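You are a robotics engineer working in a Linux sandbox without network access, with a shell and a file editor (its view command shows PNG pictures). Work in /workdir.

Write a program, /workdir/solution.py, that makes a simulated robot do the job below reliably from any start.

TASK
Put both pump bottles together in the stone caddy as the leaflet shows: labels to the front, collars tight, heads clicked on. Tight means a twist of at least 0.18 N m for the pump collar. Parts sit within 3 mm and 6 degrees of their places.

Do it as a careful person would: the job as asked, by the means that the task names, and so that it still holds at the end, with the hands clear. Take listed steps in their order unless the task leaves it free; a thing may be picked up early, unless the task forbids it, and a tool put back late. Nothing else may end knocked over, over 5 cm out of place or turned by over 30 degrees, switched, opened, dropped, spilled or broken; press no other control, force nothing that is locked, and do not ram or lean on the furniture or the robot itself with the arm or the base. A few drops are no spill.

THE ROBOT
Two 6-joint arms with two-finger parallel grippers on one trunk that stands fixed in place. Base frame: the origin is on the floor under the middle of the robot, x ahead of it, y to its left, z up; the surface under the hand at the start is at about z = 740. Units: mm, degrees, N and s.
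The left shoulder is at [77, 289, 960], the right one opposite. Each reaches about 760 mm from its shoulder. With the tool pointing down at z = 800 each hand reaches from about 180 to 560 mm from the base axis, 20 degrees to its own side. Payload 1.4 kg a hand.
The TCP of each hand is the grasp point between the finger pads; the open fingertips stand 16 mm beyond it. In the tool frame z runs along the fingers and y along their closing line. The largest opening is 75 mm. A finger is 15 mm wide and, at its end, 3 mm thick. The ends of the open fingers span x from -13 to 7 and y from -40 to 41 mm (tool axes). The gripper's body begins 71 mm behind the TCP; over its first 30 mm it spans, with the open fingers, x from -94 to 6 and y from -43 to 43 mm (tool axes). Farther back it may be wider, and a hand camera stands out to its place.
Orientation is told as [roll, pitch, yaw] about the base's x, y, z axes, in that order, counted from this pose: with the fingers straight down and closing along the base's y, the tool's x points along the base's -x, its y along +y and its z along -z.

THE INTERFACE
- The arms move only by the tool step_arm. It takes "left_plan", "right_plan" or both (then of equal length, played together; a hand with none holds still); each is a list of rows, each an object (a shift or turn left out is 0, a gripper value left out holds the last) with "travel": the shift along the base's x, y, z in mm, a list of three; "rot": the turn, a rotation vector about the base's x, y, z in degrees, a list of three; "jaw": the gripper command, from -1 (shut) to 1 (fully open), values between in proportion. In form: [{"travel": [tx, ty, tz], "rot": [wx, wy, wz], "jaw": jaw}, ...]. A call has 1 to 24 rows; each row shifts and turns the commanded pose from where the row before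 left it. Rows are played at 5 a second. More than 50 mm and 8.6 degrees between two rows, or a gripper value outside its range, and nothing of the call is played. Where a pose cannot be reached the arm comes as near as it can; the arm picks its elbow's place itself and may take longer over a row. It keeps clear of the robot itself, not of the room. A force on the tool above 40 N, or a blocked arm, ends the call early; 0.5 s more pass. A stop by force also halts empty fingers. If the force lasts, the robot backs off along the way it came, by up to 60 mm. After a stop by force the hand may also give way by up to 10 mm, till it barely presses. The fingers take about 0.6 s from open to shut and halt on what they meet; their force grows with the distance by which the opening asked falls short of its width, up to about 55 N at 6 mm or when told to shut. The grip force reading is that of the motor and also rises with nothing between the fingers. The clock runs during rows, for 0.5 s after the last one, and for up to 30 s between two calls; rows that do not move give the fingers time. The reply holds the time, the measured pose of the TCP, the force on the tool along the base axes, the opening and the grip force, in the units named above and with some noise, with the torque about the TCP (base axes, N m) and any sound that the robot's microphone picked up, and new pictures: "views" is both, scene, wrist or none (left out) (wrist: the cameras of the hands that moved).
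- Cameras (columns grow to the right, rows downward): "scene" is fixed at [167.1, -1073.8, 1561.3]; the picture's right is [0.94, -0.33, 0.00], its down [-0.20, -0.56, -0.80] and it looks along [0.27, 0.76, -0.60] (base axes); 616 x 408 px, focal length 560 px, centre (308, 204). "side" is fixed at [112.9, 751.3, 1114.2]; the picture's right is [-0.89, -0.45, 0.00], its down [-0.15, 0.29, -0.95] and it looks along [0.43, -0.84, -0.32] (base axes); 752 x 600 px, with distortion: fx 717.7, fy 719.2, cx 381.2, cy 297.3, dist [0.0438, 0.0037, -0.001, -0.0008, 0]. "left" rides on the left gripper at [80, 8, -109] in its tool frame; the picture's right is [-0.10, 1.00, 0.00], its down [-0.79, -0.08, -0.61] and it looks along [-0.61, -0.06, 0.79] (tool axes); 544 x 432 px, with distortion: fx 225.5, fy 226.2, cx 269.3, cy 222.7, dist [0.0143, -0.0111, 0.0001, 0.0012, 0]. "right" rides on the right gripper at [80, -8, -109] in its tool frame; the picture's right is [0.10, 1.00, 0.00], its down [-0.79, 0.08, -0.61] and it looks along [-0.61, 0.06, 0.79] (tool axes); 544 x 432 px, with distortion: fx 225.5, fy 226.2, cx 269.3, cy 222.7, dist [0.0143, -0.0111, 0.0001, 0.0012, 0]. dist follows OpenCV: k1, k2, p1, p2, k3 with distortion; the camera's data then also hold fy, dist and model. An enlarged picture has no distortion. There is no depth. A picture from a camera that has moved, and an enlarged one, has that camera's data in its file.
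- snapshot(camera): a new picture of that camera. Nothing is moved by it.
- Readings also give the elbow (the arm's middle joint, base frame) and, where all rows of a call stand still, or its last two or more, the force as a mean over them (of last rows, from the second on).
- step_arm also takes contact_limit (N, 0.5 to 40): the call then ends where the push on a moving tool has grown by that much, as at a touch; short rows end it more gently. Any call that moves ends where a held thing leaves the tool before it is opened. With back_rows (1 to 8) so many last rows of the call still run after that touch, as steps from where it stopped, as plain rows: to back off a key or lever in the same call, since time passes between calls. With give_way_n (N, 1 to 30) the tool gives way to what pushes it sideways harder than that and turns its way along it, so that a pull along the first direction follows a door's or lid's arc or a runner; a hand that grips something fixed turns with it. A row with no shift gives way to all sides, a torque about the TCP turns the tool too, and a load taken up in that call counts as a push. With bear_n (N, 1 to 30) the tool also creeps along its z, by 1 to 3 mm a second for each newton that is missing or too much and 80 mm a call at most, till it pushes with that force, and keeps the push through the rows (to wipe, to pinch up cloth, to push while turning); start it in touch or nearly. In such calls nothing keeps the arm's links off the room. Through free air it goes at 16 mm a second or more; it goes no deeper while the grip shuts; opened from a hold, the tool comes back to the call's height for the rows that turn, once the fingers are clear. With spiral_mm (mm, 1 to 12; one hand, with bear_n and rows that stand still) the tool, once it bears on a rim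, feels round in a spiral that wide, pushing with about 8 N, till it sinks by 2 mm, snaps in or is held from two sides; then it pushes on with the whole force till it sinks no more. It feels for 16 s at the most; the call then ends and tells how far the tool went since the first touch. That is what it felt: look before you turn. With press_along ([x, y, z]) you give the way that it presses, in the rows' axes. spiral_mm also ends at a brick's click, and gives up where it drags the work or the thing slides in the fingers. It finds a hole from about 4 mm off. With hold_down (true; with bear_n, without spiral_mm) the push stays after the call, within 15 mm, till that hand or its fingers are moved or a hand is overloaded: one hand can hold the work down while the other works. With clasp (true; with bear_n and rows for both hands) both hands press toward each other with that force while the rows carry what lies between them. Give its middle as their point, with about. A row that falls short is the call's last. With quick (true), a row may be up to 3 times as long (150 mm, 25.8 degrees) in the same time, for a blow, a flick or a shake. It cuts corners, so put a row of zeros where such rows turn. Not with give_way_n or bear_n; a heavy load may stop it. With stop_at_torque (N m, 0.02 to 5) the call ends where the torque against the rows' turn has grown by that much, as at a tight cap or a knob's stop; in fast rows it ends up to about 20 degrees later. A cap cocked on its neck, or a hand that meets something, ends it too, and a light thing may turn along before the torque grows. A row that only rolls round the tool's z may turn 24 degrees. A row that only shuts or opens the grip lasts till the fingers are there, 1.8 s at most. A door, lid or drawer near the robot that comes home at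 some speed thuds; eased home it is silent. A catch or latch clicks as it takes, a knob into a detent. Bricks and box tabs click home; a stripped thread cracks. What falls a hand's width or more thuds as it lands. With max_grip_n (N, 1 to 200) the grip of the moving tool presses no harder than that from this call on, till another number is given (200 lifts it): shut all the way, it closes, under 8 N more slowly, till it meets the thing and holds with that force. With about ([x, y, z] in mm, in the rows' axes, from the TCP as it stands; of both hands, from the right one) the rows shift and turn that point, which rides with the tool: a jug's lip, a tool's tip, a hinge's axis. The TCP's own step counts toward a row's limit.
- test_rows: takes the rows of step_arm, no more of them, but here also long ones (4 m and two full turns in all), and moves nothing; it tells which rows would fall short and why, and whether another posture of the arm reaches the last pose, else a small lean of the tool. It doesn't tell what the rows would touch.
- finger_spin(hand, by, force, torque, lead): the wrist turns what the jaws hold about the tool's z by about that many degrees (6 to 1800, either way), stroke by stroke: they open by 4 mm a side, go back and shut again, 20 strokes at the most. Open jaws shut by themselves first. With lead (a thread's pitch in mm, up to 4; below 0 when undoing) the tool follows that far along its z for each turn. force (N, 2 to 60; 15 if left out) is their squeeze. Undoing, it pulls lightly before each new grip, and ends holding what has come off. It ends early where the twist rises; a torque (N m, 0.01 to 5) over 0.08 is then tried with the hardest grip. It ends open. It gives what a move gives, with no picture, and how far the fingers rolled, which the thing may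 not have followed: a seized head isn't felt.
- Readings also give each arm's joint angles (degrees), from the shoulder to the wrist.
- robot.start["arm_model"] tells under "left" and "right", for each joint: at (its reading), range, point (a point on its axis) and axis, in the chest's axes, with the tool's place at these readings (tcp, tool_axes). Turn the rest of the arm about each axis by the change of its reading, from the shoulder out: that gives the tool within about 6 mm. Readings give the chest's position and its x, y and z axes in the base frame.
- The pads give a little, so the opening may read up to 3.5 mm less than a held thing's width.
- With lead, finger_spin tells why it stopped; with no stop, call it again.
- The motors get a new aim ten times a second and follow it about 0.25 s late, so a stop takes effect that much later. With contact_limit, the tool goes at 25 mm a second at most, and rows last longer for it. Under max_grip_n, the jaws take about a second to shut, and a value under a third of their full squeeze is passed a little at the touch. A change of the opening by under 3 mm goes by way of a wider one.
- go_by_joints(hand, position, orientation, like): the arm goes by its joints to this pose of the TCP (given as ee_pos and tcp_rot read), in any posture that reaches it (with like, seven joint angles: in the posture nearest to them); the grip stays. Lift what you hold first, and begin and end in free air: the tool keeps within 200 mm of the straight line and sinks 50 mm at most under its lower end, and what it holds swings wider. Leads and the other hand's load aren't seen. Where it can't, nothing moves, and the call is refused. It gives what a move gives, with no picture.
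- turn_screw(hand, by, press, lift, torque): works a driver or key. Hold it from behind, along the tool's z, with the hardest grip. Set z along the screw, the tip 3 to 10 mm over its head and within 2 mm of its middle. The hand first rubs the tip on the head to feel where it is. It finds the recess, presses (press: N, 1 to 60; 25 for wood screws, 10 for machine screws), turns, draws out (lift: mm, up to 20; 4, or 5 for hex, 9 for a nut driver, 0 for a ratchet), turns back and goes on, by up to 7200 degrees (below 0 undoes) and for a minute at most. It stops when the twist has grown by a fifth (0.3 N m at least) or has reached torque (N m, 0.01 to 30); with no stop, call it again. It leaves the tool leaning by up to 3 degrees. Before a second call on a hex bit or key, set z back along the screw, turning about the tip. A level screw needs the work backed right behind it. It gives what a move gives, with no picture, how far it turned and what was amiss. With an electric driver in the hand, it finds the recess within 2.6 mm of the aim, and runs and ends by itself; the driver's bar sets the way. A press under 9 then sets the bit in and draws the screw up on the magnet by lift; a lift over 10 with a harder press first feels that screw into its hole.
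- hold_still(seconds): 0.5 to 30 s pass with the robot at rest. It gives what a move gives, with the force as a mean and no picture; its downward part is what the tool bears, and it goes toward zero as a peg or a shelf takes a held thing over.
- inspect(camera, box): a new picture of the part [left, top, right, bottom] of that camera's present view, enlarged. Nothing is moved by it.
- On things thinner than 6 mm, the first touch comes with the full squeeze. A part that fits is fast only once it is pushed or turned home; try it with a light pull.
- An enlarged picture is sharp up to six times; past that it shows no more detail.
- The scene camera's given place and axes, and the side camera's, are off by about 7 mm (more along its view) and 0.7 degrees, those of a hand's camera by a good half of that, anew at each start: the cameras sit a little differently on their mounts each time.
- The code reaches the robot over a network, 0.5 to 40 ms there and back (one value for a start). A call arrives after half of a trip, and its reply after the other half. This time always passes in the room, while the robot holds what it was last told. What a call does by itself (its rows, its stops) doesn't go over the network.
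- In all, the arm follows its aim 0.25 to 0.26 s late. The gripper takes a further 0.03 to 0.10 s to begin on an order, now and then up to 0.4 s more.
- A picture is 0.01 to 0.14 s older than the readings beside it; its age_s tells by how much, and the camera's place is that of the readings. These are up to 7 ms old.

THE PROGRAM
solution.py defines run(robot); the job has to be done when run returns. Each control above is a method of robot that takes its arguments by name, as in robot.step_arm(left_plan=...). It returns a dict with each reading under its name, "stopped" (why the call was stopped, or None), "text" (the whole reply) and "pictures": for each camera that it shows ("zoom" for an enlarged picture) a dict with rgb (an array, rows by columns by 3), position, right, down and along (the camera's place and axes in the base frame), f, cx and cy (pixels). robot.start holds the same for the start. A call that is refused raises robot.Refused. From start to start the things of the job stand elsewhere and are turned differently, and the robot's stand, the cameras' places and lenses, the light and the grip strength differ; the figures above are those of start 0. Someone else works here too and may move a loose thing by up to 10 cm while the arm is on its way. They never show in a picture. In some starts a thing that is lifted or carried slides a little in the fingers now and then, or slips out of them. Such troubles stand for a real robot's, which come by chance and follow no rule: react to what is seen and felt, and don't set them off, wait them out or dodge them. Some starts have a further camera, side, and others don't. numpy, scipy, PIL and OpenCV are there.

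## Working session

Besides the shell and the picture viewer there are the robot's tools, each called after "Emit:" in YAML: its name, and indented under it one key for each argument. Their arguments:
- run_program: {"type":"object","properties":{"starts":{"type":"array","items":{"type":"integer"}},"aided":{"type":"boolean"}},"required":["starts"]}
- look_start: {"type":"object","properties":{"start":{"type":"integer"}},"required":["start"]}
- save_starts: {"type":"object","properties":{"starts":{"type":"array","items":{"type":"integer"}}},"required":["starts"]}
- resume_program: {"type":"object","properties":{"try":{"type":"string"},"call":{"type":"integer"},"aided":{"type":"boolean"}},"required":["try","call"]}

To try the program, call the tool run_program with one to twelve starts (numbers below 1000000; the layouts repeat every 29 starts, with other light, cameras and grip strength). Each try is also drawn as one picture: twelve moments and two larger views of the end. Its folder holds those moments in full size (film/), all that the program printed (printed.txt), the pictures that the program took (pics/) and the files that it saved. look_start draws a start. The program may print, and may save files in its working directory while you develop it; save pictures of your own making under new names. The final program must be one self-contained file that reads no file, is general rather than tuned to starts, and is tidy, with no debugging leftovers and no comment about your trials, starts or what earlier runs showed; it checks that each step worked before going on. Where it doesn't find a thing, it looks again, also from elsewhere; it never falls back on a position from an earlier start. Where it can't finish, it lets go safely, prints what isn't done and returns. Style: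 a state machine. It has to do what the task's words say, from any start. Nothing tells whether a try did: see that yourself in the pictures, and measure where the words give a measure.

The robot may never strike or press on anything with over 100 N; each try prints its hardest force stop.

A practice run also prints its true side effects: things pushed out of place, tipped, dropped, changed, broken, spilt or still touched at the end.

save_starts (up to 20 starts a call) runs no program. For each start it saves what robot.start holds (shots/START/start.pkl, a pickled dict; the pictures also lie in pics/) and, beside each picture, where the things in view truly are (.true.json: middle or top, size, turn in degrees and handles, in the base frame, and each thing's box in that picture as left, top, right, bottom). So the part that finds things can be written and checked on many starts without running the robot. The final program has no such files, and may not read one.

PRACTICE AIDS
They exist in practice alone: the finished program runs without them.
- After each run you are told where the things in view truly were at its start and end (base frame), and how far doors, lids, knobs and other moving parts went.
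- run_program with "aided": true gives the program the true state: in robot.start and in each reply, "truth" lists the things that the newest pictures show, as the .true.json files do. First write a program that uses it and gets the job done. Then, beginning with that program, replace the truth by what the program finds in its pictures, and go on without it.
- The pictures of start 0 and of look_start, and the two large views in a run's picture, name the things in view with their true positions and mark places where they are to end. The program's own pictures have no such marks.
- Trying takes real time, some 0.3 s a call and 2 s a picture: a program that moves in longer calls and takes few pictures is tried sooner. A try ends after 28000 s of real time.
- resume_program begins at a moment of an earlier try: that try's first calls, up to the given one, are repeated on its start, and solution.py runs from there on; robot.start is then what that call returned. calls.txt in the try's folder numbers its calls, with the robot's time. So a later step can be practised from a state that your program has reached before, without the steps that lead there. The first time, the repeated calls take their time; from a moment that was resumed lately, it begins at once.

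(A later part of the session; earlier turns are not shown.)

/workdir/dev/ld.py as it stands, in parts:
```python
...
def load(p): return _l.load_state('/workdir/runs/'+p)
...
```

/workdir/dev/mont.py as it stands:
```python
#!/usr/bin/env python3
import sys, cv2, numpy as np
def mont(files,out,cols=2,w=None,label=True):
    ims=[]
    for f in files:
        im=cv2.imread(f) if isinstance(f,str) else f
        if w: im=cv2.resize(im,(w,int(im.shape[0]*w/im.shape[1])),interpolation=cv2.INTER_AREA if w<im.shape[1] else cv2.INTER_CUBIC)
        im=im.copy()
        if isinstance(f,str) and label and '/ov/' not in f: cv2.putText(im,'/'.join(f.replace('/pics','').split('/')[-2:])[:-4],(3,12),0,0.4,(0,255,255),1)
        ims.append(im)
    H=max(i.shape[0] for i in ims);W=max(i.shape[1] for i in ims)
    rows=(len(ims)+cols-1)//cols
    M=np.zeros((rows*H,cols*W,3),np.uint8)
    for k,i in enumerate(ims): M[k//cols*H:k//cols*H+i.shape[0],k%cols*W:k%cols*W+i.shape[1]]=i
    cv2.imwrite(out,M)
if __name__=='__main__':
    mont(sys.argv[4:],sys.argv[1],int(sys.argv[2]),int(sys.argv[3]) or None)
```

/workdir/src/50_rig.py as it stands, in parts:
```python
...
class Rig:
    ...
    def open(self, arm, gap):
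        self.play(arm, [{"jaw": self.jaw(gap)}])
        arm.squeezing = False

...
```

```bash
cd /workdir && cat src/70_job.py
```

```text
# ---------------------------------------------------------------------------- the job

POCKET_FLOOR = 8.0
STAND_WEIGHT = 5.0
THREAD_PITCH, THREAD_TURN, TIGHT_HEIGHT, TIGHT_TORQUE = 2.0, 1100.0, 96.0, 0.3
SURVEY_POSTURES = np.array([(-22.0, -25, 100, 84, 0, 0), (-12, 5, 70, 82, 0, 0)])
PATIENCE = 36


class Job:
    """The state machine. Each state is a method that returns the next one; a setback leads to recover.

    The stacks hold what is in place in each pocket, from the bottle up. Fast are the collars found tight and the
    heads found clicked on and facing front. Patience runs out over the attempts since the last step forward.
    """

    def __init__(self, robot):
        self.robot, self.scene = robot, Scene(robot.start)
        self.rig = Rig(robot, self.scene)
        self.eyes = Eyes(self.rig, self.scene)
        self.finder, self.planner = Finder(self.eyes), Planner(self.scene)
        self.stacks, self.fast, self.clicked, self.pockets = {side: [] for side in BOTTLES}, set(), set(), {}
        self.caddy = self.stand = self.stand_home = self.side = self.move = self.arm = None
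        self.patience = PATIENCE

    def run(self):
        state = self.survey
        while state:
            try:
                state = state()
            except (Setback, self.robot.Refused) as setback:
                print(f"Setback in {state.__name__}: {setback}.")
                self.patience -= 1
                self.planner.unrest += 0.5
                state = self.recover if self.patience > 0 else self.finish

    # ---- helpers

    @property
    def socket(self):
        return (self.stacks[self.side] or [self.pockets[self.side]])[0]

    def host(self, thing):
        """What the part goes into or onto."""
        kind = FITTINGS[thing.kind].host.replace("bottle", self.side)
        return next(other for other in [self.caddy] + self.stacks[self.side] if other.kind == kind)

    def height(self, thing):
        return (inv(self.socket.pose) @ thing.pose)[2, 3]

    def advance(self):
        self.patience, self.planner.unrest = PATIENCE, 0.0

    def travel(self, arm, joints, gap=None):
        """Takes the other arm out of the way, and this one to the posture."""
        other = self.scene.other(arm)
        for self.arm, goal, width in ((other, other.rest, None), (arm, joints, gap)):
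            if abs(self.arm.joints - goal).max() > 3 or self.arm is arm:
                way = self.planner.route(self.arm, goal, width or self.arm.gap)
                self.rig.drive(self.arm, way, 0.7 if self.arm.held else 1.0, width)

    def release(self):
        arm, hold = self.arm, self.move.hold
        self.rig.open(arm, hold.width + 0.85 * hold.room)
        arm.held.attach(None)
        arm.held = None

    def lose(self, thing, reason):
        """Forgets a thing that is not where it should be."""
        for arm in self.scene.arms:
            arm.held = None if arm.held is thing else arm.held
        for stack in self.stacks.values():
            stack[:] = [part for part in stack if part is not thing]
        thing.attach(None)
        thing.trust = 0
        return Setback(f"the {thing.kind} {reason}")

    # ---- looking round

    def survey(self):
        for arm in self.scene.arms:
            self.eyes.find_fingers(arm, Picture(arm.camera, self.robot.start["pictures"][arm.name]))
            self.rig.drive(arm, [arm.rest])
        pictures = [self.rig.picture(camera) for camera in self.scene.fixed_cameras]
        for picture in pictures:
            self.finder.place_leaflet(picture)
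        for picture in pictures:
            self.finder.scan(picture)
        for arm, posture in itertools.product(self.scene.arms, SURVEY_POSTURES):
            self.travel(arm, posture * (SIDE[arm.name], 1, 1, 1, 1, 1))
            picture = self.rig.picture(arm.camera)
            self.finder.scan(picture)
            self.finder.place_leaflet(picture)
        return self.choose

    def search(self):
        """Looks from a new place: at a face that may be lettered, or for a thing that is missing."""
        random, normal = self.planner.random, UP
        unread = [thing for thing in self.scene.known() if len(thing.fronts) > 1]
        lost = [thing for kind in self.scene.missing() for thing in self.scene.lost(kind)]
        if unread:
            lettering, placed = LETTERING[unread[0].kind], unread[0].pose @ spin(Z, random.choice(unread[0].fronts))
            target, normal = apply(placed, lettering.points.mean((0, 1))), placed[:3, :3] @ lettering.normal
        elif lost and self.patience % 3:
            target = np.r_[random.normal(random.choice(lost).middle[:2], 40).clip(*WORK_AREA), TABLE + 30]
        else:
            target = np.r_[random.uniform(*WORK_AREA + [[80], [-120]]), TABLE + 30]
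        arm, joints = self.planner.viewpoint(target, normal)
        self.travel(arm, joints, FULL_GAP)
        self.finder.scan(self.rig.picture(arm.camera))
        return self.choose

    def lay_out(self):
        """Notes where the bottles go, where the stand belongs, and how far the table is known to reach."""
        belief, self.caddy = self.scene.belief, self.scene.known("caddy")[0]
        for side in BOTTLES:
            self.pockets[side] = Frame(belief, self.caddy, shift(x=POCKET_X[side], z=POCKET_FLOOR), np.zeros(6))
            self.planner.reserved.append((self.pockets[side], FINISHED_BOTTLE))
        for self.stand in self.scene.known("stand")[:1]:
            self.stand_home = Frame(belief, self.stand, np.eye(4), np.zeros(6))
            self.planner.reserved.append((self.stand_home, self.stand.blocks))
        places = np.array([thing.middle[:2] for thing in self.scene.known(*LOOKS)])
        self.planner.table = places.min(0) - (0, 60), places.max(0)
        return self.choose

    # ---- deciding

    def choose(self):
        self.patience -= 1
        if self.patience <= 0:
            return self.finish
        unsure = self.scene.missing() and self.patience > PATIENCE - 9
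        if unsure or not self.scene.known("caddy") or any(len(thing.fronts) > 1 for thing in self.scene.known()):
            return self.search
        if not self.caddy:
            return self.lay_out
        for self.side, stack in self.stacks.items():
            if stack and stack[-1].kind == "collar" and stack[-1] not in self.fast:
                return self.tighten
            if stack and stack[-1].kind == "head" and stack[-1] not in self.fast:
                return self.start(cheapest(self.planner.fitting(stack[-1], picks, self.socket.pose)
                                           for picks in self.planner.all_picks(stack[-1])))
        level = min(map(len, self.stacks.values()))
        sides = sorted((side for side in BOTTLES if len(self.stacks[side]) == level),
                       key=lambda side: -self.pockets[side].pose[0, 3])
        self.side = sides[0]
        awkward = [thing for thing in self.scene.loose(*PUMP_PARTS) if self.planner.is_awkward(thing)]
        fetch = cheapest(self.planner.plan(thing, self.socket.pose, level and thing.kind == PUMP_PARTS[level - 1])
                         for thing in awkward if level <= PUMP_PARTS.index(thing.kind) + 1)
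        if fetch:
            return self.start(fetch)
        if self.stand and not self.stand_home.parent:
            back = cheapest(self.planner.putting(self.stand, picks, self.stand_home.pose)
                            for picks in self.planner.all_picks(self.stand))
            if back:
                return self.start(back)
        if level > len(PUMP_PARTS):
            return self.review
        options = []
        for self.side in sides:
            moves = [self.planner.plan(thing, self.socket.pose, True)
                     for thing in self.scene.loose(((self.side,) + PUMP_PARTS)[level])]
            options += [(move.cost + FULL_TRUST - move.thing.trust, self.side, move) for move in moves if move]
            if any(cost < EASY for cost, _, _ in options):
                break
        _, self.side, move = min(options, key=lambda option: option[0], default=(0, self.side, None))
        return self.start(move)

    def start(self, move):
        self.move = move
        return self.approach if move else self.search

    # ---- taking and putting

    def approach(self):
        _, arm, thing, hold, grip, _, _ = self.move
        planned = thing.middle
        self.travel(arm, arm.joints_for(aloft(thing.pose @ grip, HOVER)), hold.width + hold.room)
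        thing.unsettle((1.5, 1.5, 0, 0, 0, 1.5))
        if not self.eyes.look(arm.camera, thing)[0]:
            raise self.lose(thing, "is not where it was")
        if norm(thing.middle - planned) > 12:
            return self.choose
        self.rig.glide(arm, aloft(thing.pose @ grip, HOVER - 12))
        if hold != HOLDS[thing.kind][0] or thing.kind == "stand":
            self.eyes.look(arm.camera, thing)
            self.rig.settle(arm, aloft(thing.pose @ grip, HOVER / 2))
        self.rig.glide(arm, aloft(thing.pose @ grip, 3))
        thing.unsettle((0.5, 0.5, 0, 0, 0, 0.5))
        if self.eyes.look(arm.camera, thing)[0] is False:
            raise self.lose(thing, "is not between the fingers")
        self.rig.settle(arm, thing.pose @ grip, tries=2)
        return self.grasp

    def grasp(self):
        _, arm, thing, hold, _, _, _ = self.move
        self.rig.grip(arm, hold.force)
        if not -4.5 < arm.gap - hold.width < 2.5:
            self.rig.open(arm, hold.width + hold.room)
            thing.unsettle((4, 4, 0, 0, 0, 6))
            raise Setback(f"the fingers did not close on the {thing.kind}")
        if thing is self.stand:
            self.stand_home.attach(None)
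            self.rig.push(arm, arm.aim, STAND_WEIGHT, thing.middle)
            arm.aim = arm.joints
        arm.held = thing
        thing.attach(arm.tool)
        axis = thing.local[:3, Z]
        thing.local = pose(swing(axis, axis * (1, 0, 1)), PAD) @ shift(*-PAD) @ thing.local
        thing.loosen((0.7, 1.5, 0.7, 2, 3, 2), arm.tool.pose @ shift(*PAD))
        if thing in self.stacks[self.side]:
            self.eyes.find_held(arm)
            return self.press
        self.lift()
        self.eyes.find_held(arm)
        return self.carry

    def lift(self):
        """Straight up, and with a part in the hand so far that it is out of any bottle below."""
        thing, height = self.arm.held, HOVER
        for pocket in self.pockets.values() if thing and thing.kind in FITTINGS else ():
            x, y, z = (inv(pocket.pose) @ thing.pose)[:3, 3]
            if math.hypot(x, y) < 30:
                height = max(HOVER / 2, FITTINGS[thing.kind].clear + 18 - z)
        self.rig.rise(self.arm, height)

    def carry(self):
        """Takes the part over its goal; if it sits otherwise in the fingers than planned, the plan is made anew."""
        _, arm, thing, hold, grip, goal, final = self.move
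        if norm(unscrew(grip @ thing.local @ shift(z=hold.height)) - (0, 0, hold.height, 0, 0, 0)) > 7 or goal is None:
            self.patience -= 1
            move = self.planner.replan(arm, hold, self.socket.pose, final)
            if not move or self.patience <= 0:
                raise Setback(f"there is no place for the {thing.kind} in this grip")
            self.move = move
            return self.carry
        self.travel(arm, arm.joints_for(aloft(goal @ grip, FITTINGS[thing.kind].clear + 18 if final else HOVER)))
        before = thing.local
        if not self.eyes.find_held(arm) and final:
            self.move = self.move._replace(goal=None, final=False)
            return self.carry
        if norm(rotvec(inv(before) @ thing.local)) > 5:
            return self.carry
        return self.insert if final else self.set_down

    def set_down(self):
        _, arm, thing, _, _, goal, _ = self.move
        self.rig.settle(arm, aloft(goal @ inv(thing.local), 7), tries=2)
        thing.loosen((1, 0.2, 1, 0.3, 2, 0.3), arm.tool.pose @ shift(*PAD))
        self.eyes.look(arm.camera, thing)
        self.rig.glide(arm, shift(z=-0.8) @ goal @ inv(thing.local), 0.1, touching=True)
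        if thing is self.stand:
            self.rig.push(arm, arm.aim, -STAND_WEIGHT, thing.middle)
        self.release()
        thing.put(None, resting(thing.kind, thing.settled()[1], thing.middle), (3, 3, 0.3, 0.3, 0.3, 4))
        self.rig.rise(arm, HOVER)
        if not self.eyes.look(arm.camera, thing)[0]:
            raise self.lose(thing, "did not stay where it was put")
        if thing is self.stand and norm(unscrew(inv(self.stand_home.pose) @ thing.pose)) < 20:
            self.stand_home.attach(thing)
        return self.choose

    # ---- fitting

    def over_socket(self, height, offset=(0, 0)):
        """The tool pose that holds the part at this height, in line with the mouth of its host till it is in."""
        thing = self.arm.held
        host, back = self.host(thing), inv(self.socket.pose)
        mouth = apply(back @ host.pose, [0, 0, host.blocks[-1].top])[:2] * (host is not self.caddy)
        mouth *= np.clip((height - FITTINGS[thing.kind].gate + 16) / 8, 0, 1)
        turn = 0 if thing.kind in FACING else heading((back @ self.move.goal)[:3, X])
        return self.socket.pose @ shift(*(mouth + offset), height) @ spin(Z, turn) @ inv(thing.local)

    def line_up(self, height, cameras):
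        arm, thing = self.arm, self.arm.held
        self.rig.glide(arm, self.over_socket(height + 3))
        thing.loosen((0.5, 0.1, 0.5, 0.3, 1, 0.3), arm.tool.pose @ shift(*PAD))
        verdicts = [self.eyes.look(camera, self.host(thing), thing, also=self.stacks[self.side][:1]) for camera in cameras]
        for part, seen in zip((self.host(thing), thing), zip(*verdicts)):
            if False in seen and True not in seen:
                raise Setback(f"the {part.kind} is not seen where it should be")
        self.rig.settle(arm, self.over_socket(height))

    def insert(self):
        """Lowers the part bit by bit, circling a little; where it sits on a rim it is lifted and lined up again."""
        arm, thing = self.arm, self.arm.held
        fitting, cameras = FITTINGS[thing.kind], [arm.camera] + self.scene.fixed_cameras
        self.caddy.unsettle((1, 1, 0, 0, 0, 0.5))
        self.line_up(fitting.clear + 12, cameras[:1])
        height, radius = fitting.gate + 3, 0.5
        self.line_up(height, cameras)
        while height > fitting.release:
            lower = max(height - 9, fitting.release)
            circle = np.linspace(0, 6 * math.pi, 13)[1:]
            offsets = radius * np.c_[np.cos(circle), np.sin(circle)] * (circle < circle[-1])[:, None]
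            self.rig.trace(arm, [self.over_socket(*step) for step in zip(np.linspace(height, lower, 13)[1:], offsets)],
                           2.5 * (thing.kind == "head"))
            height = lower
            if self.height(thing) > lower + 3:
                height, radius = self.height(thing) + 3, radius + 0.5
                if radius > 2.6:
                    raise Setback(f"the {thing.kind} does not go in")
                self.line_up(height, cameras)
        if thing.kind == "head":
            return self.press
        self.release()
        return self.confirm

    def press(self):
        """Pushes the head straight down its stem, harder and harder, till it snaps on."""
        arm, head = self.arm, self.arm.held
        self.rig.glide(arm, self.over_socket(self.height(head)), 0.3, touching=True)
        for force in range(4, 33, 3):
            if head in self.clicked:
                break
            self.rig.push(arm, arm.joints_for(self.over_socket(self.height(head))), -force, head.pose[:3, 3])
            if "snap" in str(self.rig.reply.get("heard")):
                self.clicked.add(head)
        self.rig.drive(arm, [arm.joints_for(self.over_socket(self.height(head)))], 0.2, touching=True)
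        self.release()
        return self.confirm

    def measure(self, thing, heights):
        """Finds at which of the heights in its bottle a part is; False if it is seen at none of them."""
        turn = spin(Z, heading((inv(self.socket.pose) @ thing.pose)[:3, X]))
        span = np.vstack([apply(self.socket.pose @ shift(z=z), thing.shape.points) for z in heights])
        picture = self.rig.picture(self.arm.camera, span[span[:, 2] > span[:, 2].max() - 130], 8)
        if not picture:
            return False
        self.eyes.sight(picture, self.host(thing))

        def likelihood(height):
            thing.put(self.socket, shift(z=height) @ turn, (0.7, 0.7, 3, 1.5, 1.5, 3))
            fit = self.eyes.trial(picture, thing)
            return (fit.match if fit.share > 0.2 else 0.55) + 0.15 * (height == heights[0])

        likelihood(max(heights, key=likelihood))
        seen = [self.eyes.sight(picture, thing)]
        seen += [self.eyes.look(camera, thing, also=self.stacks[self.side][:1])[0] for camera in self.scene.fixed_cameras]
        return True in seen or False not in seen

    def confirm(self):
        """Sees whether the part has come to rest in its place."""
        thing, stack = self.move.thing, self.stacks[self.side]
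        fitting = FITTINGS[thing.kind]
        self.rig.rise(self.arm, HOVER + 30 * (thing.kind == "collar"))
        if not self.measure(thing, [fitting.seat, *np.arange(fitting.seat + 7, fitting.gate + 4, 7)]):
            raise self.lose(thing, "is not seen in its place")
        high, turn = thing.local[2, 3] - fitting.seat, heading(thing.local[:3, X])
        if thing not in stack:
            if abs(high) > (8 if thing.kind == "head" else 5) or angle(thing.local[:3, Z], UP) > 6:
                thing.attach(None)
                raise Setback(f"the {thing.kind} does not sit right")
            stack.append(thing)
            self.advance()
        if thing.kind == "head" and (thing in self.clicked or high < 1.2) and abs(turn) < 3:
            self.fast.add(thing)
        return self.choose

    def twist(self, arc, at, degrees, torque, pace):
        """Turns the collar stroke by stroke along the arc of grips, from the one that the open hand is at.

        Returns the grip that the hand ends at, how far the collar turned, and whether the torque stopped it.
        """
        arm, hold, turned = self.arm, HOLDS["collar"][0], 0.0
        step = rotvec(arc[1] @ inv(arc[0]))[2]
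        while True:
            falls = [shift(z=TIGHT_HEIGHT + 2.5 + THREAD_PITCH * step * index / 360) for index in range(len(arc))]
            postures = arm.joints_for(self.socket.pose @ falls @ arc)
            self.rig.drive(arm, postures[at::-1])
            self.rig.settle(arm, arm.tool_at(postures[0]), tries=2)
            self.rig.grip(arm, hold.force)
            if abs(arm.gap - hold.width) > 3:
                raise Setback("the fingers did not close on the collar")
            last = min(len(arc), 1 + math.ceil((degrees - turned) / abs(step)))
            stopped = self.rig.drive(arm, postures[1:last], pace, touching=True, stop_at_torque=torque)
            at = norm(postures - arm.joints, axis=1).argmin()
            turned += abs(step) * (at if stopped else last - 1)
            self.rig.open(arm, hold.width + hold.room)
            if stopped or turned >= degrees - 1:
                return at, turned, "torque" in str(stopped)

    def tighten(self):
        """Screws the collar down till it holds the torque twice over; one that binds too high is undone again."""
        collar, hold = self.stacks[self.side][-1], HOLDS["collar"][0]
        arm, arc, entries = self.planner.stroke(collar, self.socket.pose @ shift(z=TIGHT_HEIGHT + 2.5))

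        def around(index, above):
            return self.socket.pose @ shift(z=TIGHT_HEIGHT + 2.5 + above) @ arc[index]

        self.travel(arm, arm.joints_for(around(entries[0], 70)), hold.width + hold.room)
        self.caddy.unsettle((1, 1, 0, 0, 0, 0.5))
        for above in (35, 0):
            if True not in self.eyes.look(arm.camera, self.socket, collar):
                raise Setback("the collar is not seen where it should be")
            self.rig.glide(arm, around(entries[0], above))
        self.eyes.look(arm.camera, collar)
        at, turned, tight = entries[0], 0.0, False
        for _ in range(4):
            if not tight and turned < 1.4 * THREAD_TURN:
                at, more, stopped = self.twist(arc, at, 1.5 * THREAD_TURN - turned, TIGHT_TORQUE, 0.8)
                at, last, tight = self.twist(arc, at, 24, TIGHT_TORQUE + 0.05, 0.2) if stopped else (at, 0, False)
                turned += more + last
        seated = self.measure(collar, [TIGHT_HEIGHT + 2]) and self.height(collar) < TIGHT_HEIGHT + 1.8
        if tight and not seated:
            at = len(arc) - 1 - self.twist(arc[::-1], len(arc) - 1 - at, turned + 120, 2 * TIGHT_TORQUE, 0.6)[0]
        way_out = entries[abs(entries - at).argmin()]
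        self.rig.drive(arm, arm.joints_for(around(np.linspace(at, way_out, 1 + abs(at - way_out)).round().astype(int), 0)))
        self.rig.rise(arm, 70)
        if not (tight and seated):
            raise Setback("the collar did not come down tight")
        self.fast.add(collar)
        self.advance()
        return self.choose

    # ---- ending

    def recover(self):
        """Gets the hand clear, and takes stock of what it holds and of what lies where."""
        arm = self.arm or self.scene.arms[0]
        self.rig.play(arm, [{}])
        if arm.held and arm.gap < 1.8:
            self.lose(arm.held, "left the hand")
        if not arm.held and arm.squeezing:
            self.rig.open(arm, max(arm.gap + 12, 40))
        self.lift()
        if self.caddy:
            self.caddy.unsettle((4, 4, 0, 0, 0, 2))
            self.caddy.trust = min(self.caddy.trust, FULL_TRUST - 1)
        for camera in self.scene.fixed_cameras + [arm.camera]:
            self.finder.scan(self.rig.picture(camera))
        if not arm.held:
            return self.choose
        found = self.eyes.find_held(arm) and self.caddy.trust > 0 and self.planner.unrest < 1.5
        self.move = self.move._replace(goal=None, final=self.move.final and found)
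        return self.carry

    def review(self):
        """A last look at both bottles, with the hands out of the way."""
        self.travel(self.arm, self.arm.rest, FULL_GAP)
        for stack in self.stacks.values():
            head = stack[-1]
            head.unsettle((0.3, 0.3, 1, 0, 0, 2))
            seen = [self.eyes.look(camera, head, stack[0])[0] for camera in self.scene.fixed_cameras]
            if True in seen and abs(heading(head.local[:3, X])) > 4.5:
                self.fast.remove(head)
                return self.choose
        return self.finish

    def finish(self):
        """Puts down what is held, takes the hands away, and tells what is not done."""
        for arm in sorted(self.scene.arms, key=lambda each: each is not self.arm):
            with contextlib.suppress(Setback, self.robot.Refused):
                if arm.held:
                    self.let_go(arm)
            with contextlib.suppress(Setback, self.robot.Refused):
                self.rig.drive(arm, self.planner.route(arm, arm.rest, arm.gap))
        undone = [f"the {kind} is not in place in the {side} bottle's pocket" for side, stack in self.stacks.items()
                  for kind in (("bottle",) + PUMP_PARTS)[len(stack):]]
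        undone += [f"the {part.kind} of the {side} bottle is not fast" for side, stack in self.stacks.items()
                   for part in stack if part.kind in ("collar", "head") and part not in self.fast]
        if self.stand and not self.stand_home.parent:
            undone.append("the stand is not back in its place")
        print("Not done: " + "; ".join(undone) + "." if undone else "Both pump bottles are put together.")

    def let_go(self, arm):
        """Lowers the held thing, over a free place if one can be reached, till it touches down."""
        with contextlib.suppress(Setback):
            move = self.planner.replan(arm, self.move.hold, None, False)
            if move:
                self.travel(arm, arm.joints_for(aloft(move.goal @ move.grip, HOVER)))
        clearance = apply(arm.held.pose, arm.held.shape.points)[:, 2].min() - TABLE
        self.rig.glide(arm, shift(z=-clearance) @ arm.tool.pose, touching=True, contact_limit=20)
        self.release()
        self.rig.rise(arm, HOVER)


def run(robot):
    Job(robot).run()
```

```bash
cd /workdir && cat dev/B dev/R dev/L dev/ov.sh; cat dev/trace.py
```

```text
#!/bin/bash
cd /workdir; python dev/build.py dev/wrap.py dev/state.py dev/trace.py "$@"
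#!/bin/bash
# R run_start from to [regex]
W=${W:-200} /workdir/dev/L $1 "${4:-.}" | awk -v a=$2 -v b=$3 '{n=substr($1,2)+0; if (n>=a && n<=b) print}'
#!/bin/bash
# L run_start [regex] : compact log
sed -E 's/(left|right) joints allow a turn about the tool.s z of: \[[^]]*\]//; s/ +/ /g' /workdir/runs/$1/log.txt | grep -E "${2:-.}" | cut -c1-${W:-210}
#!/bin/bash
# ov.sh dir cols width n1 n2 ...
d=$1;c=$2;w=$3;shift 3;f=();for n in "$@"; do f+=($(printf "$d/ov/%03d.jpg" $((10#$n)))); done
python /workdir/dev/mont.py /workdir/tmp/a.png $c $w "${f[@]}"
def _traced(name):
    f=getattr(Job,name)
    def g(self,*a):
        log('==',name)
        if name in('choose','insert','tighten','recover','press','grasp'): _os.makedirs('st',exist_ok=True);dump_state(self,f'st/{DEV.calls}_{name}.pkl')
        try: r=f(self,*a)
        except Exception as e: log('SETBACK',name,str(e)[:200]);raise
        if r and r.__name__ in('approach',) or name=='carry' and r.__name__=='carry':
            m=self.move
            if m.goal is not None: log('MOVE',m.thing.kind,self.side,m.arm.name,'hold',HOLDS[m.thing.kind].index(m.hold),'cost',m.cost,'final',m.final,'lean',angle(m.grip[:3,2],-UP)*np.sign(-m.grip[2,0]),'from',m.thing.middle.round(),'to',m.goal[:2,3].round(),'pick',m.arm.joints_for(m.thing.pose@m.grip).round())
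        if name in('confirm','tighten'): t=self.stacks[self.side][-1];log('SEAT',t.kind,unscrew(t.local),'tilt',angle(t.local[:3,2],UP),t in self.fast)
        if name in('survey','search','recover'): log('KNOWN',dict(self.scene.missing()),*[f'{t.kind[:3]}{t.middle[:2].astype(int)}t{t.trust}'+('?' if len(t.fronts)>1 else '') for t in self.scene.known() if not t.parent])
        return r
    g.__name__=name;setattr(Job,name,g)
for _n in 'survey search choose approach grasp carry set_down insert press confirm tighten recover review finish'.split(): _traced(_n)
_guesses=Finder.guesses
def _g(self,picture,wide,tone,blob,*a):
    r=_guesses(self,picture,wide,tone,blob,*a);log('  blob',wide.camera.name,tone,wide.on_level(np.argwhere(blob).mean(0)[::-1],750)[:2].round(),blob.sum(),[(x.kind,int(x.value),int(angle(x.placed[:3,2],UP))) for x in r]);return r
Finder.guesses=_g
def run(robot):
    import traceback
    job=Job(Spy(robot))
    try: job.run()
    except Exception: log(traceback.format_exc());print(traceback.format_exc()[-300:])
```

```bash
cd /workdir && dev/L 024_start4 'SETBACK|MOVE' | head -30
```

```text
[67 t33 c25] MOVE green green left hold 0 cost 1.79 final False lean 66.0 from [669. 294. 794.] to [367. -74.] pick [ -2. 45. 101. -34. -7. -5.]
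[87 t59 c26] MOVE green green left hold 0 cost 0.32 final True lean 42.0 from [372. -73. 794.] to [634. 40.] pick [-40. 48. 70. 55. 45. 83.]
[133 t105 c28] MOVE amber amber left hold 0 cost 0.08 final True lean 30.0 from [607. 158. 794.] to [533. 22.] pick [-11. 52. 60. 38. 19. 28.]
[165 t135 c30] MOVE barrel green right hold 0 cost 2.32 final False lean -36.0 from [ 576. -153. 752.] to [ 457. -290.] pick [ 6. 46. 104. -6. -31. -41.]
[184 t157 c32] MOVE barrel green right hold 0 cost 0.65 final True lean 60.0 from [ 427. -333. 752.] to [636. 38.] pick [-28. 35. 123. 20. -23. 98.]
[216 t196 c34] MOVE barrel amber right hold 0 cost 4.23 final True lean -72.0 from [ 347. -285. 752.] to [532. 22.] pick [ 3. 17. 141. 12. -2. -15.]
[221 t203 c34] SETBACK approach the barrel is not between the fingers
[231 t205 c36] MOVE barrel amber right hold 0 cost 4.43 final True lean -72.0 from [ 346. -286. 752.] to [532. 21.] pick [ 2. 17. 142. 12. -3. -18.]
[262 t239 c39] MOVE spring green left hold 0 cost 0.49 final True lean 42.0 from [448. -11. 753.] to [635. 38.] pick [-48. 48. 91. 18. -36. -61.]
[304 t287 c41] SETBACK insert the spring is not seen where it should be
[314 t289 c42] MOVE spring green left hold 0 cost 0.67 final True lean 44.04 from [634. 36. 905.] to [635. 38.] pick [-24. 53. 48. 32. 3. -1.]
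[318 t293 c42] SETBACK insert the spring is not seen where it should be
[328 t295 c45] MOVE spring green left hold 0 cost 0.63 final True lean 42.79 from [633. 37. 917.] to [635. 38.] pick [-27. 54. 45. 35. -14. -18.]
[330 t298 c45] MOVE spring green left hold 0 cost 0.63 final True lean 42.79 from [634. 39. 899.] to [635. 38.] pick [-25. 66. 23. 50. -3. -11.]
[371 t335 c46] SETBACK insert the spring does not go in
[383 t337 c49] MOVE spring green left hold 0 cost 2.43 final False lean 47.61 from [633. 39. 895.] to [467. 286.] pick [-26. 49. 63. 17. -7. -10.]
[392 t348 c50] MOVE spring green left hold 0 cost 0.69 final True lean 42.0 from [397. 8. 753.] to [633. 39.] pick [-51. 40. 105. 14. -37. -65.]
[420 t376 c51] SETBACK confirm the spring does not sit right
[429 t379 c53] MOVE spring green right hold 1 cost 3.06 final True lean 66.0 from [634. 42. 866.] to [633. 39.] pick [ 25. 60. 58. 3. -29. -15.]
[432 t388 c53] SETBACK approach the spring is not where it was
[439 t390 c54] MOVE spring green left hold 0 cost 0.89 final True lean 42.0 from [473. 286. 753.] to [633. 39.] pick [ 11. 37. 112. 14. 43. 68.]
[452 t408 c55] MOVE spring green left hold 0 cost 0.89 final True lean 42.0 from [636. 38. 903.] to [633. 39.] pick [-25. 70. 12. 58. -5. -11.]
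[472 t425 c56] SETBACK confirm the spring does not sit right
[480 t428 c58] MOVE spring green left hold 0 cost 2.55 final True lean 78.0 from [633. 38. 870.] to [633. 39.] pick [-26. 44. 104. -49. -5. -3.]
[491 t442 c58] MOVE spring green left hold 0 cost 2.55 final True lean 78.0 from [634. 40. 900.] to [633. 39.] pick [ -8. 58. 75. -38. 72. 6.]
[491 t442 c58] MOVE spring green left hold 0 cost 1.28 final True lean 69.56 from [634. 40. 900.] to [633. 39.] pick [-9. 56. 68. -7. 68. 26.]
[510 t460 c59] SETBACK confirm the spring does not sit right
[520 t462 c61] MOVE spring green right hold 0 cost 4.17 final True lean 78.0 from [633. 39. 870.] to [633. 39.] pick [ 30. 54. 84. -34. -4. 1.]
[548 t493 c64] SETBACK confirm the spring does not sit right
[556 t496 c65] MOVE spring green left hold 0 cost 2.04 final True lean 78.0 from [634. 38. 871.] to [633. 39.] pick [-26. 44. 103. -49. -8. -3.]
```

```bash
cd /workdir && W=260 dev/R 024_start4 214 236; dev/ov.sh runs/024_start4 2 600 139 140 141 142; cat dev/wrap.py
```

```text
[214 t196 c32] right 4 rows [-0.2 0.7 39.9] -> [629.6 39.2 908.9] F [-0.1 0.5 -1.7] T [0.04, -0.08, 0.01] gap 43.8 0.0 
[215 t196 c32] fit 130 right green m0.85 s0.43 x1 step [-0.2 -0.2 0.7 -0. 0.1 -0.2] scale 3.3
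[215 t196 c32] green at [635.9 37.8 802.8] tilt 0.1 yaw 8.2 TRUE d=[ 3.9 -4.2 0.8] tilt 0 yaw 9.0
[215 t196 c32] fit 131 right barrel m0.81 s0.41 x0 step [ 0.2 0.1 0.4 -0.1 0.1 0.1] scale 3.2
[215 t196 c32] fit 132 right barrel m0.82 s0.40 x5 step [ 0.2 -0.2 -6.5 -0.2 0.1 -0. ] scale 3.2
[215 t196 c33] fit 133 right barrel m0.85 s0.40 x20 step [ 0.2 -0.4 -13.5 -0.3 0.1 0. ] scale 3.2
[215 t196 c33] fit 134 right barrel m0.31 s0.52 x2 step [ 0.2 -0.3 -4.6 -0.2 -0.1 0. ] scale 3.2
[215 t196 c33] fit 135 right barrel m0.30 s0.60 x11 step [0.2 0.7 9.9 0.3 0.1 0. ] scale 3.2
[215 t196 c33] fit 136 right barrel m0.28 s0.61 x2 step [ 0.3 0.4 3.7 -0.1 -0.1 0. ] scale 3.1
[215 t196 c33] fit 137 right barrel m0.81 s0.41 x0 step [ 0.2 0.1 0.4 -0.1 0.1 0.1] scale 3.2
[215 t196 c33] fit 138 right barrel m0.81 s0.41 x0 step [ 0.2 0.1 0.4 -0.1 0.1 0.1] scale 3.2
[215 t196 c33] barrel at [635.7 38. 816.2] tilt 0.3 yaw 118.6 TRUE d=[ 3.7 -4. 1.2] tilt 0 yaw 126.0
[216 t196 c33] fit 139 side green m0.85 s0.38 x1 step [ 0.1 0.7 -0.1 -0. 0. -0. ] scale 4.4
[216 t196 c33] green at [635.8 37.8 802.9] tilt 0.1 yaw 8.2 TRUE d=[ 3.8 -4.2 0.9] tilt 0 yaw 9.0
[216 t196 c33] fit 140 side barrel m0.89 s0.34 x1 step [ 0.9 -1.6 -0.9 -0.1 -0. 0.1] scale 4.4
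[216 t196 c33] barrel at [635.4 38. 816. ] tilt 0.3 yaw 118.8 TRUE d=[ 3.4 -4. 1. ] tilt 0 yaw 126.0
[216 t196 c33] SEAT barrel [ -0.2 0.3 14.1 -0.1 -0.1 110.5] tilt 0.16 False
[216 t196 c33] == choose
[216 t196 c34] MOVE barrel amber right hold 0 cost 4.23 final True lean -72.0 from [ 347. -285. 752.] to [532. 22.] pick [ 3. 17. 141. 12. -2. -15.]
[216 t196 c34] == approach
[217 t200 c34] right 13 rows [-327.2 -333.5 -106. ] -> [ 304.3 -292.7 802.3] F [ 1.6 0.1 -0.3] T [-0.02, 0.04, -0.04] gap 45.8 0.1 
[218 t200 c34] fit 141 right barrel m0.69 s1.00 x2 step [ 0.5 -0.6 1. 0.4 1.4 0.1] scale 4.0
[218 t200 c34] barrel at [ 346.3 -286.7 751.8] tilt 84.1 yaw -69.3 TRUE d=[ 0.3 -7.7 -1.2] tilt 91 yaw -69.0
[219 t202 c34] right 2 rows [ -1.7 -3.2 -12.8] -> [ 302. -294.9 791.6] F [-1.3 0.1 -0.5] T [-0.01, -0.05, -0.06] gap 45.8 0.0 
[220 t203 c34] right 3 rows [ -0.3 -0.7 -25.4] -> [ 302.4 -298.2 765.5] F [ 0.8 1. -0.4] T [-0.01, 0.02, -0.04] gap 45.8 0.0 
[221 t203 c34] fit 142 right barrel m0.55 s1.00 x3 step [-0.5 0.1 0.9 0.6 0.4 -0. ] scale 5.2
[221 t203 c34] SETBACK approach the barrel is not between the fingers
[221 t203 c34] == recover
[222 t204 c34] right 1 rows [0 0 0] -> [ 302.1 -298.2 765.4] F [ 0.3 0.7 -0.6] T [0.02, 0.03, -0.04] gap 45.8 0.1 
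[223 t205 c34] right 4 rows [ 0.2 -0.1 39.6] -> [ 301.3 -297.8 804.9] F [ 2.2 -0.5 -2.6] T [-0.02, -0.05, 0.05] gap 45.8 0.1 
[225 t205 c34] fit 143 scene caddy m1.00 s0.74 x0 step [-0.8 1. 1.5 0. 0. 0.1] scale 2.1
[225 t205 c34] caddy at [583.4 29.8 755.5] tilt 0.2 yaw 9.4 TRUE d=[ 2.4 -4.2 -0.5] tilt 0 yaw 9.0
[226 t205 c34] blob scene grey [ 630. -694.] 733 [('head', 1105, 0)]
[227 t205 c35] blob scene grey [508. 243.] 718 [('collar', 1460, 0), ('head', 1233, 0)]
[228 t205 c35] blob scene grey [ 472. -578.] 460 []
[231 t205 c35] blob right grey [ 314. -290.] 3584 [('barrel', 1409, 83)]
[231 t205 c36] fit 144 right barrel m0.81 s1.00 x0 step [-0. 0.3 0. 0.3 0. -0. ] scale 3.2
[231 t205 c36] barrel at [ 346.3 -286. 751.8] tilt 84.0 yaw -68.6 TRUE d=[ 0.3 -7. -1.2] tilt 91 yaw -69.0
[231 t205 c36] KNOWN {} lea[894 124]t3 cad[583 29]t3 sta[ 624 -220]t3 pis[ 571 -394]t3 hea[548 292]t3 pis[ 415 -156]t3 hea[428 354]t3 spr[448 -11]t3 spr[400 6]t3 col[409 148]t3 col[490 209]t3 bar[ 346 -286]t1
[231 t205 c36] == choose
[231 t205 c36] MOVE barrel amber right hold 0 cost 4.43 final True lean -72.0 from [ 346. -286. 752.] to [532. 21.] pick [ 2. 17. 142. 12. -3. -18.]
[231 t205 c36] == approach
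[232 t208 c36] right 1 rows [-0. 1.1 -3. ] -> [ 299.7 -296.7 802.3] F [-2.2 0.6 1. ] T [-0.04, -0.05, -0.06] gap 45.8 0.1 
[233 t208 c36] fit 145 right barrel m0.64 s1.00 x0 step [-0.9 0.3 0.3 0.3 0.2 0. ] scale 4.4
[233 t208 c36] barrel at [ 345.8 -285.5 751.8] tilt 84.1 yaw -68.4 TRUE d=[-0.2 -6.5 -1.2] tilt 91 yaw -69.0
[234 t209 c36] right 2 rows [ 0.3 0.5 -12.1] -> [ 300. -296.1 790.2] F [-0.7 -0.2 2.4] T [0.01, 0.05, -0.01] gap 45.8 0.0 
[235 t210 c36] right 3 rows [ 0.3 0.1 -24.8] -> [ 300.5 -296.4 764.7] F [ 0.3 -0.8 1.2] T [0.01, 0.03, -0.03] gap 45.8 0.0 
[236 t210 c37] fit 146 right barrel m0.61 s1.00 x4 step [ 0.8 0.1 0.9 0.6 0.2 -0.1] scale 5.2
[236 t210 c37] barrel at [ 345.3 -286.3 751.8] tilt 84.1 yaw -68.3 TRUE d=[-0.7 -7.3 -1.2] tilt 91 yaw -69.0
import os as _os, time as _time, pickle as _pickle
np.set_printoptions(precision=1,suppress=True,linewidth=220)
class DEV:
    f=None;n=0;calls=0;truth={};t=0;pics=True;raw=False
def log(*a):
    if DEV.f is None: DEV.f=open('log.txt','w');_os.makedirs('ov',exist_ok=True)
    print(f'[{DEV.calls} t{DEV.t:.0f} c{_time.process_time():.0f}]',*[round(float(x),2) if isinstance(x,(float,np.floating)) else x for x in a],file=DEV.f,flush=True)
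KIND={'stone caddy':'caddy','hand wash bottle':'amber','dish soap bottle':'green','pump barrel':'barrel','pump spring':'spring','pump piston':'piston','pump collar':'collar','pump head':'head','pump stand':'stand'}
class Spy:
    def __init__(s,robot): s._r=robot;s.start=robot.start;s.Refused=robot.Refused;DEV.truth=robot.start.get('truth') or []
    def __getattr__(s,name):
        def call(**kw):
            r=getattr(s._r,name)(**kw);DEV.calls+=1;DEV.t=r.get('time',DEV.t);DEV.last=r
            if r.get('pictures'): DEV.truth=r.get('truth') or []
            if name=='step_arm':
                h='left' if 'left_plan' in kw else 'right';rows=kw[h+'_plan']
                extra=[l for l in r['text'].splitlines() if not l.startswith(('left_','right_','time','chest'))]
                log('   ',h,len(rows),'rows',np.sum([x.get('travel',[0,0,0]) for x in rows],0),{k:v for k,v in kw.items() if 'plan' not in k} or '','->',np.array(r[h+'_ee_pos']),'F',np.array(r[h+'_contact_force']),'T',r[h+'_ft_torque'],'gap',r[h+'_finger_gap'],r[h+'_grasp_force'],'STOP '+str(r['stopped']) if r['stopped'] else '',' | '.join(extra)[:400])
            return r
        return call
def true_of(thing):
    c=[t for t in DEV.truth if KIND.get(t['name'])==thing.kind]
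    return min(c,key=lambda t:norm(t['centre']-thing.middle)) if c else None
def centre_of(thing):
    p=apply(thing.pose,thing.shape.points);return thing.middle
def tell(thing):
    t=true_of(thing);T=thing.pose
    return f"{thing.kind} at {thing.middle} tilt {angle(T[:3,2],UP):.1f} yaw {heading(T[:3,0]):.1f}"+(f" TRUE d={thing.middle-t['centre']} tilt {t.get('tilt')} yaw {t['yaw']}" if t else '')
def overlay(picture,fit,label,coil=False):
    im=(fit.picture.smooth.clip(0,255).astype(np.uint8) if coil else picture.rgb)[...,::-1].copy()
    t=fit.trace;found=getattr(fit,'found',None)
    if found is None or len(found)!=len(t.pixels): found=np.zeros(len(t.pixels),bool)
    for x,o,f in zip(t.pixels,t.outer,found): cv2.circle(im,tuple(int(v) for v in np.round(x)),1,((0,255,0) if o else (255,255,0)) if f else ((0,0,255) if o else (255,0,255)),-1)
    cv2.putText(im,label,(3,18),0,.6,(0,255,255),2);return im
_fit=Eyes.fit
def _devfit(self,picture,frame,shape,hidden):
    fit=_fit(self,picture,frame,shape,hidden);DEV.n+=1;kind=getattr(frame,'kind','fingers')
    label=f'{DEV.n} {picture.camera.name} {kind} m{fit.match:.2f} s{fit.share:.2f} x{fit.surprise:.0f}'
    if DEV.pics: log('  fit',label,'step',fit.step,f'scale {fit.scale:.1f}');cv2.imwrite(f'ov/{DEV.n:03d}.jpg',overlay(picture,fit,label),[1,88])
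    ab=fit.absorb
    def absorb():
        ab()
        if kind!='fingers': log('      ',tell(frame))
    fit.absorb=absorb
    return fit
Eyes.fit=_devfit
```

View /workdir/tmp/a.png

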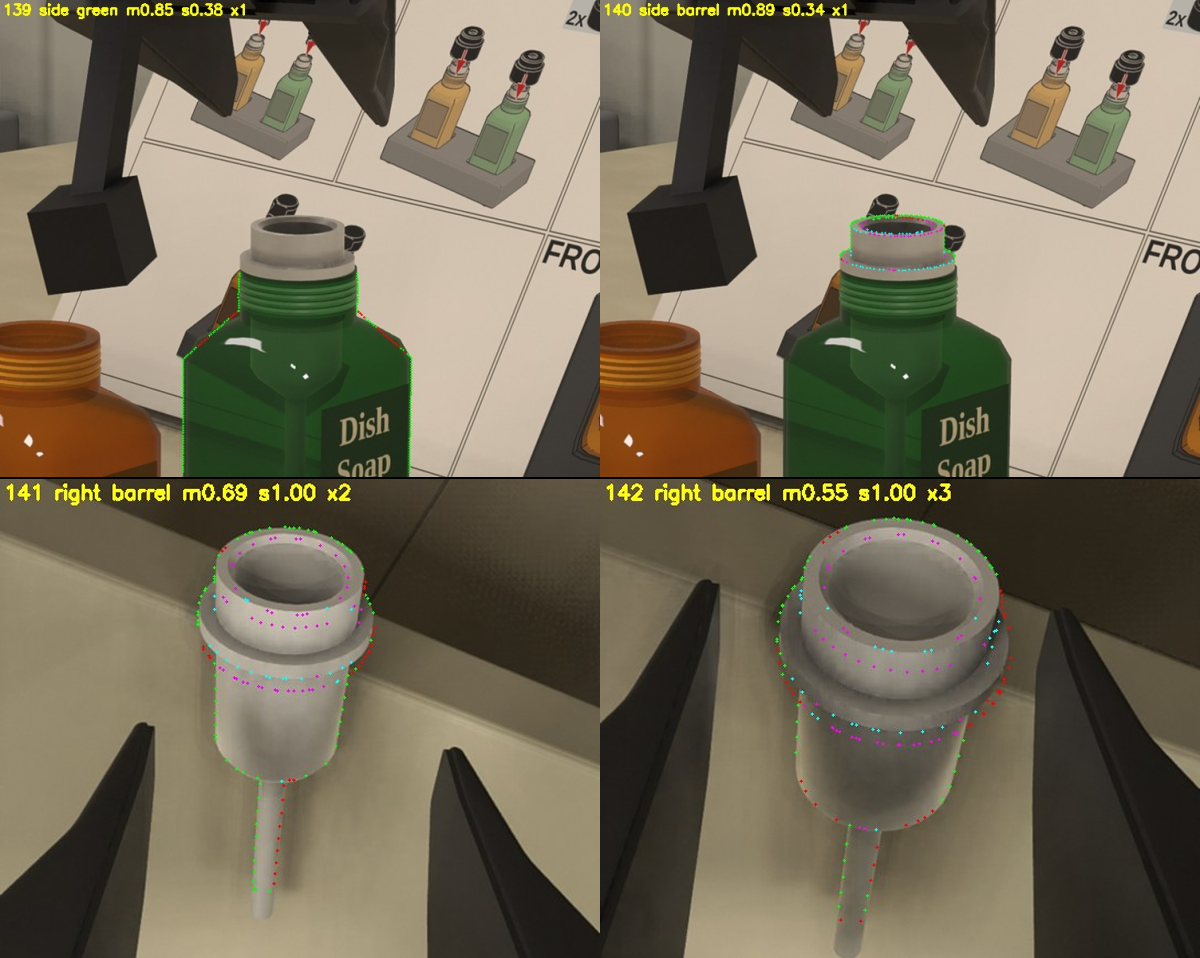

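```bash
cd /workdir && ls shots | tr '\n' ' '; cat > tmp/s.py <<'E'
import json,glob
for s in sorted(glob.glob('shots/*'),key=lambda x:int(x.split('/')[1])):
    fs=glob.glob(s+'/pics/*scene*.true.json')
    if not fs: continue
    d=json.load(open(fs[0]))
    d=d if isinstance(d,list) else d.get('things',d)
    print(s,[(t['centre'],t.get('tilt'),t['yaw']) for t in d if 'barrel' in t['name']],[ (t['name'],t['centre'],t.get('tilt')) for t in d if 'barrel' not in t['name'] and t['centre'][0]<345])
E
python -m tmp.s; ls shots/4/pics
```

```text
0 1 10 11 12 13 14 15 16 17 18 19 2 3 4 5 6 7 8 9 shots/0 [([330.0, -395.0, 751.0], 84, -19.0), ([344.0, -174.0, 752.0], 84, 158.0)] [('pump collar', [323.0, 46.0, 755.0], 0)]
shots/1 [([714.0, -546.0, 752.0], 84, 27.0), ([394.0, -223.0, 752.0], 84, -24.0)] []
shots/2 [([509.0, -424.0, 752.0], 84, 115.0), ([394.0, -159.0, 751.0], 84, -14.0)] [('pump spring', [317.0, -153.0, 753.0], 0), ('pump collar', [321.0, 49.0, 755.0], 0)]
shots/3 [([704.0, -369.0, 752.0], 84, 164.0), ([353.0, -462.0, 751.0], 84, 18.0)] [('pump spring', [291.0, -450.0, 753.0], 0), ('pump head', [327.0, 97.0, 752.0], 0)]
shots/4 [([346.0, -279.0, 753.0], 91, -69.0), ([574.0, -148.0, 752.0], 84, -34.0)] []
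shots/5 [([608.0, -444.0, 752.0], 84, 49.0), ([407.0, -159.0, 752.0], 84, 117.0)] []
shots/6 [([791.0, -299.0, 752.0], 84, 52.0), ([417.0, -517.0, 751.0], 84, 29.0)] []
shots/7 [([711.0, -344.0, 752.0], 84, -10.0), ([576.0, -526.0, 752.0], 84, -9.0)] []
shots/8 [([443.0, -374.0, 751.0], 84, 57.0), ([335.0, -335.0, 751.0], 84, 152.0)] [('pump piston', [317.0, -227.0, 764.0], 0), ('pump collar', [333.0, 92.0, 755.0], 0), ('pump collar', [343.0, 170.0, 755.0], 0), ('pump head', [344.0, 331.0, 752.0], 0)]
shots/9 [([505.0, -426.0, 752.0], 84, -121.0), ([369.0, -391.0, 751.0], 84, 18.0)] []
shots/10 [([455.0, -316.0, 752.0], 84, 52.0), ([472.0, -191.0, 752.0], 84, 24.0)] []
shots/11 [([447.0, -15.0, 752.0], 84, -76.0), ([361.0, -411.0, 752.0], 84, 124.0)] [('pump spring', [274.0, -335.0, 753.0], 0), ('pump piston', [283.0, -285.0, 764.0], 0), ('pump spring', [338.0, -482.0, 753.0], 0), ('pump piston', [287.0, -444.0, 764.0], 0), ('pump collar', [283.0, -95.0, 755.0], 0), ('pump collar', [339.0, 30.0, 755.0], 0), ('pump head', [328.0, 150.0, 752.0], 0)]
shots/12 [([377.0, -396.0, 752.0], 84, -176.0), ([643.0, -251.0, 752.0], 84, -85.0)] [('pump spring', [325.0, -591.0, 753.0], 0), ('pump collar', [336.0, -65.0, 755.0], 0), ('pump collar', [336.0, 46.0, 755.0], 0)]
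shots/13 [([526.0, 226.0, 752.0], 84, 47.0), ([380.0, -218.0, 752.0], 84, -94.0)] [('pump piston', [316.0, -98.0, 764.0], 0), ('pump collar', [344.0, 163.0, 755.0], 0), ('pump collar', [327.0, 269.0, 755.0], 0)]
shots/14 [([473.0, -348.0, 751.0], 84, -165.0), ([383.0, -461.0, 751.0], 84, -91.0)] [('pump piston', [314.0, -168.0, 764.0], 0)]
shots/15 [([770.0, -445.0, 752.0], 84, 43.0), ([481.0, -380.0, 752.0], 84, 129.0)] []
shots/16 [([664.0, -385.0, 752.0], 84, 168.0), ([533.0, -470.0, 752.0], 84, 104.0)] [('pump piston', [326.0, -370.0, 764.0], 0), ('pump spring', [308.0, -170.0, 753.0], 0), ('pump collar', [324.0, 159.0, 755.0], 0)]
shots/17 [([640.0, 56.0, 752.0], 84, -29.0), ([421.0, -201.0, 752.0], 84, 165.0)] []
shots/18 [([544.0, -216.0, 752.0], 84, 69.0), ([554.0, -405.0, 752.0], 84, 179.0)] []
shots/19 [([599.0, -220.0, 752.0], 84, 110.0), ([411.0, -490.0, 752.0], 84, 161.0)] [('pump piston', [321.0, -433.0, 764.0], 0), ('pump head', [330.0, 254.0, 752.0], 0)]
000_left.json
000_left.png
000_left.true.json
000_right.json
000_right.png
000_right.true.json
000_scene.json
000_scene.png
000_scene.true.json
000_side.json
000_side.png
000_side.true.json
```

```bash
cd /workdir && python dev/mont.py tmp/a.png 2 752 shots/4/pics/000_scene.png shots/4/pics/000_side.png shots/4/pics/000_right.png shots/11/pics/000_scene.png
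```

```text
(no output)
```

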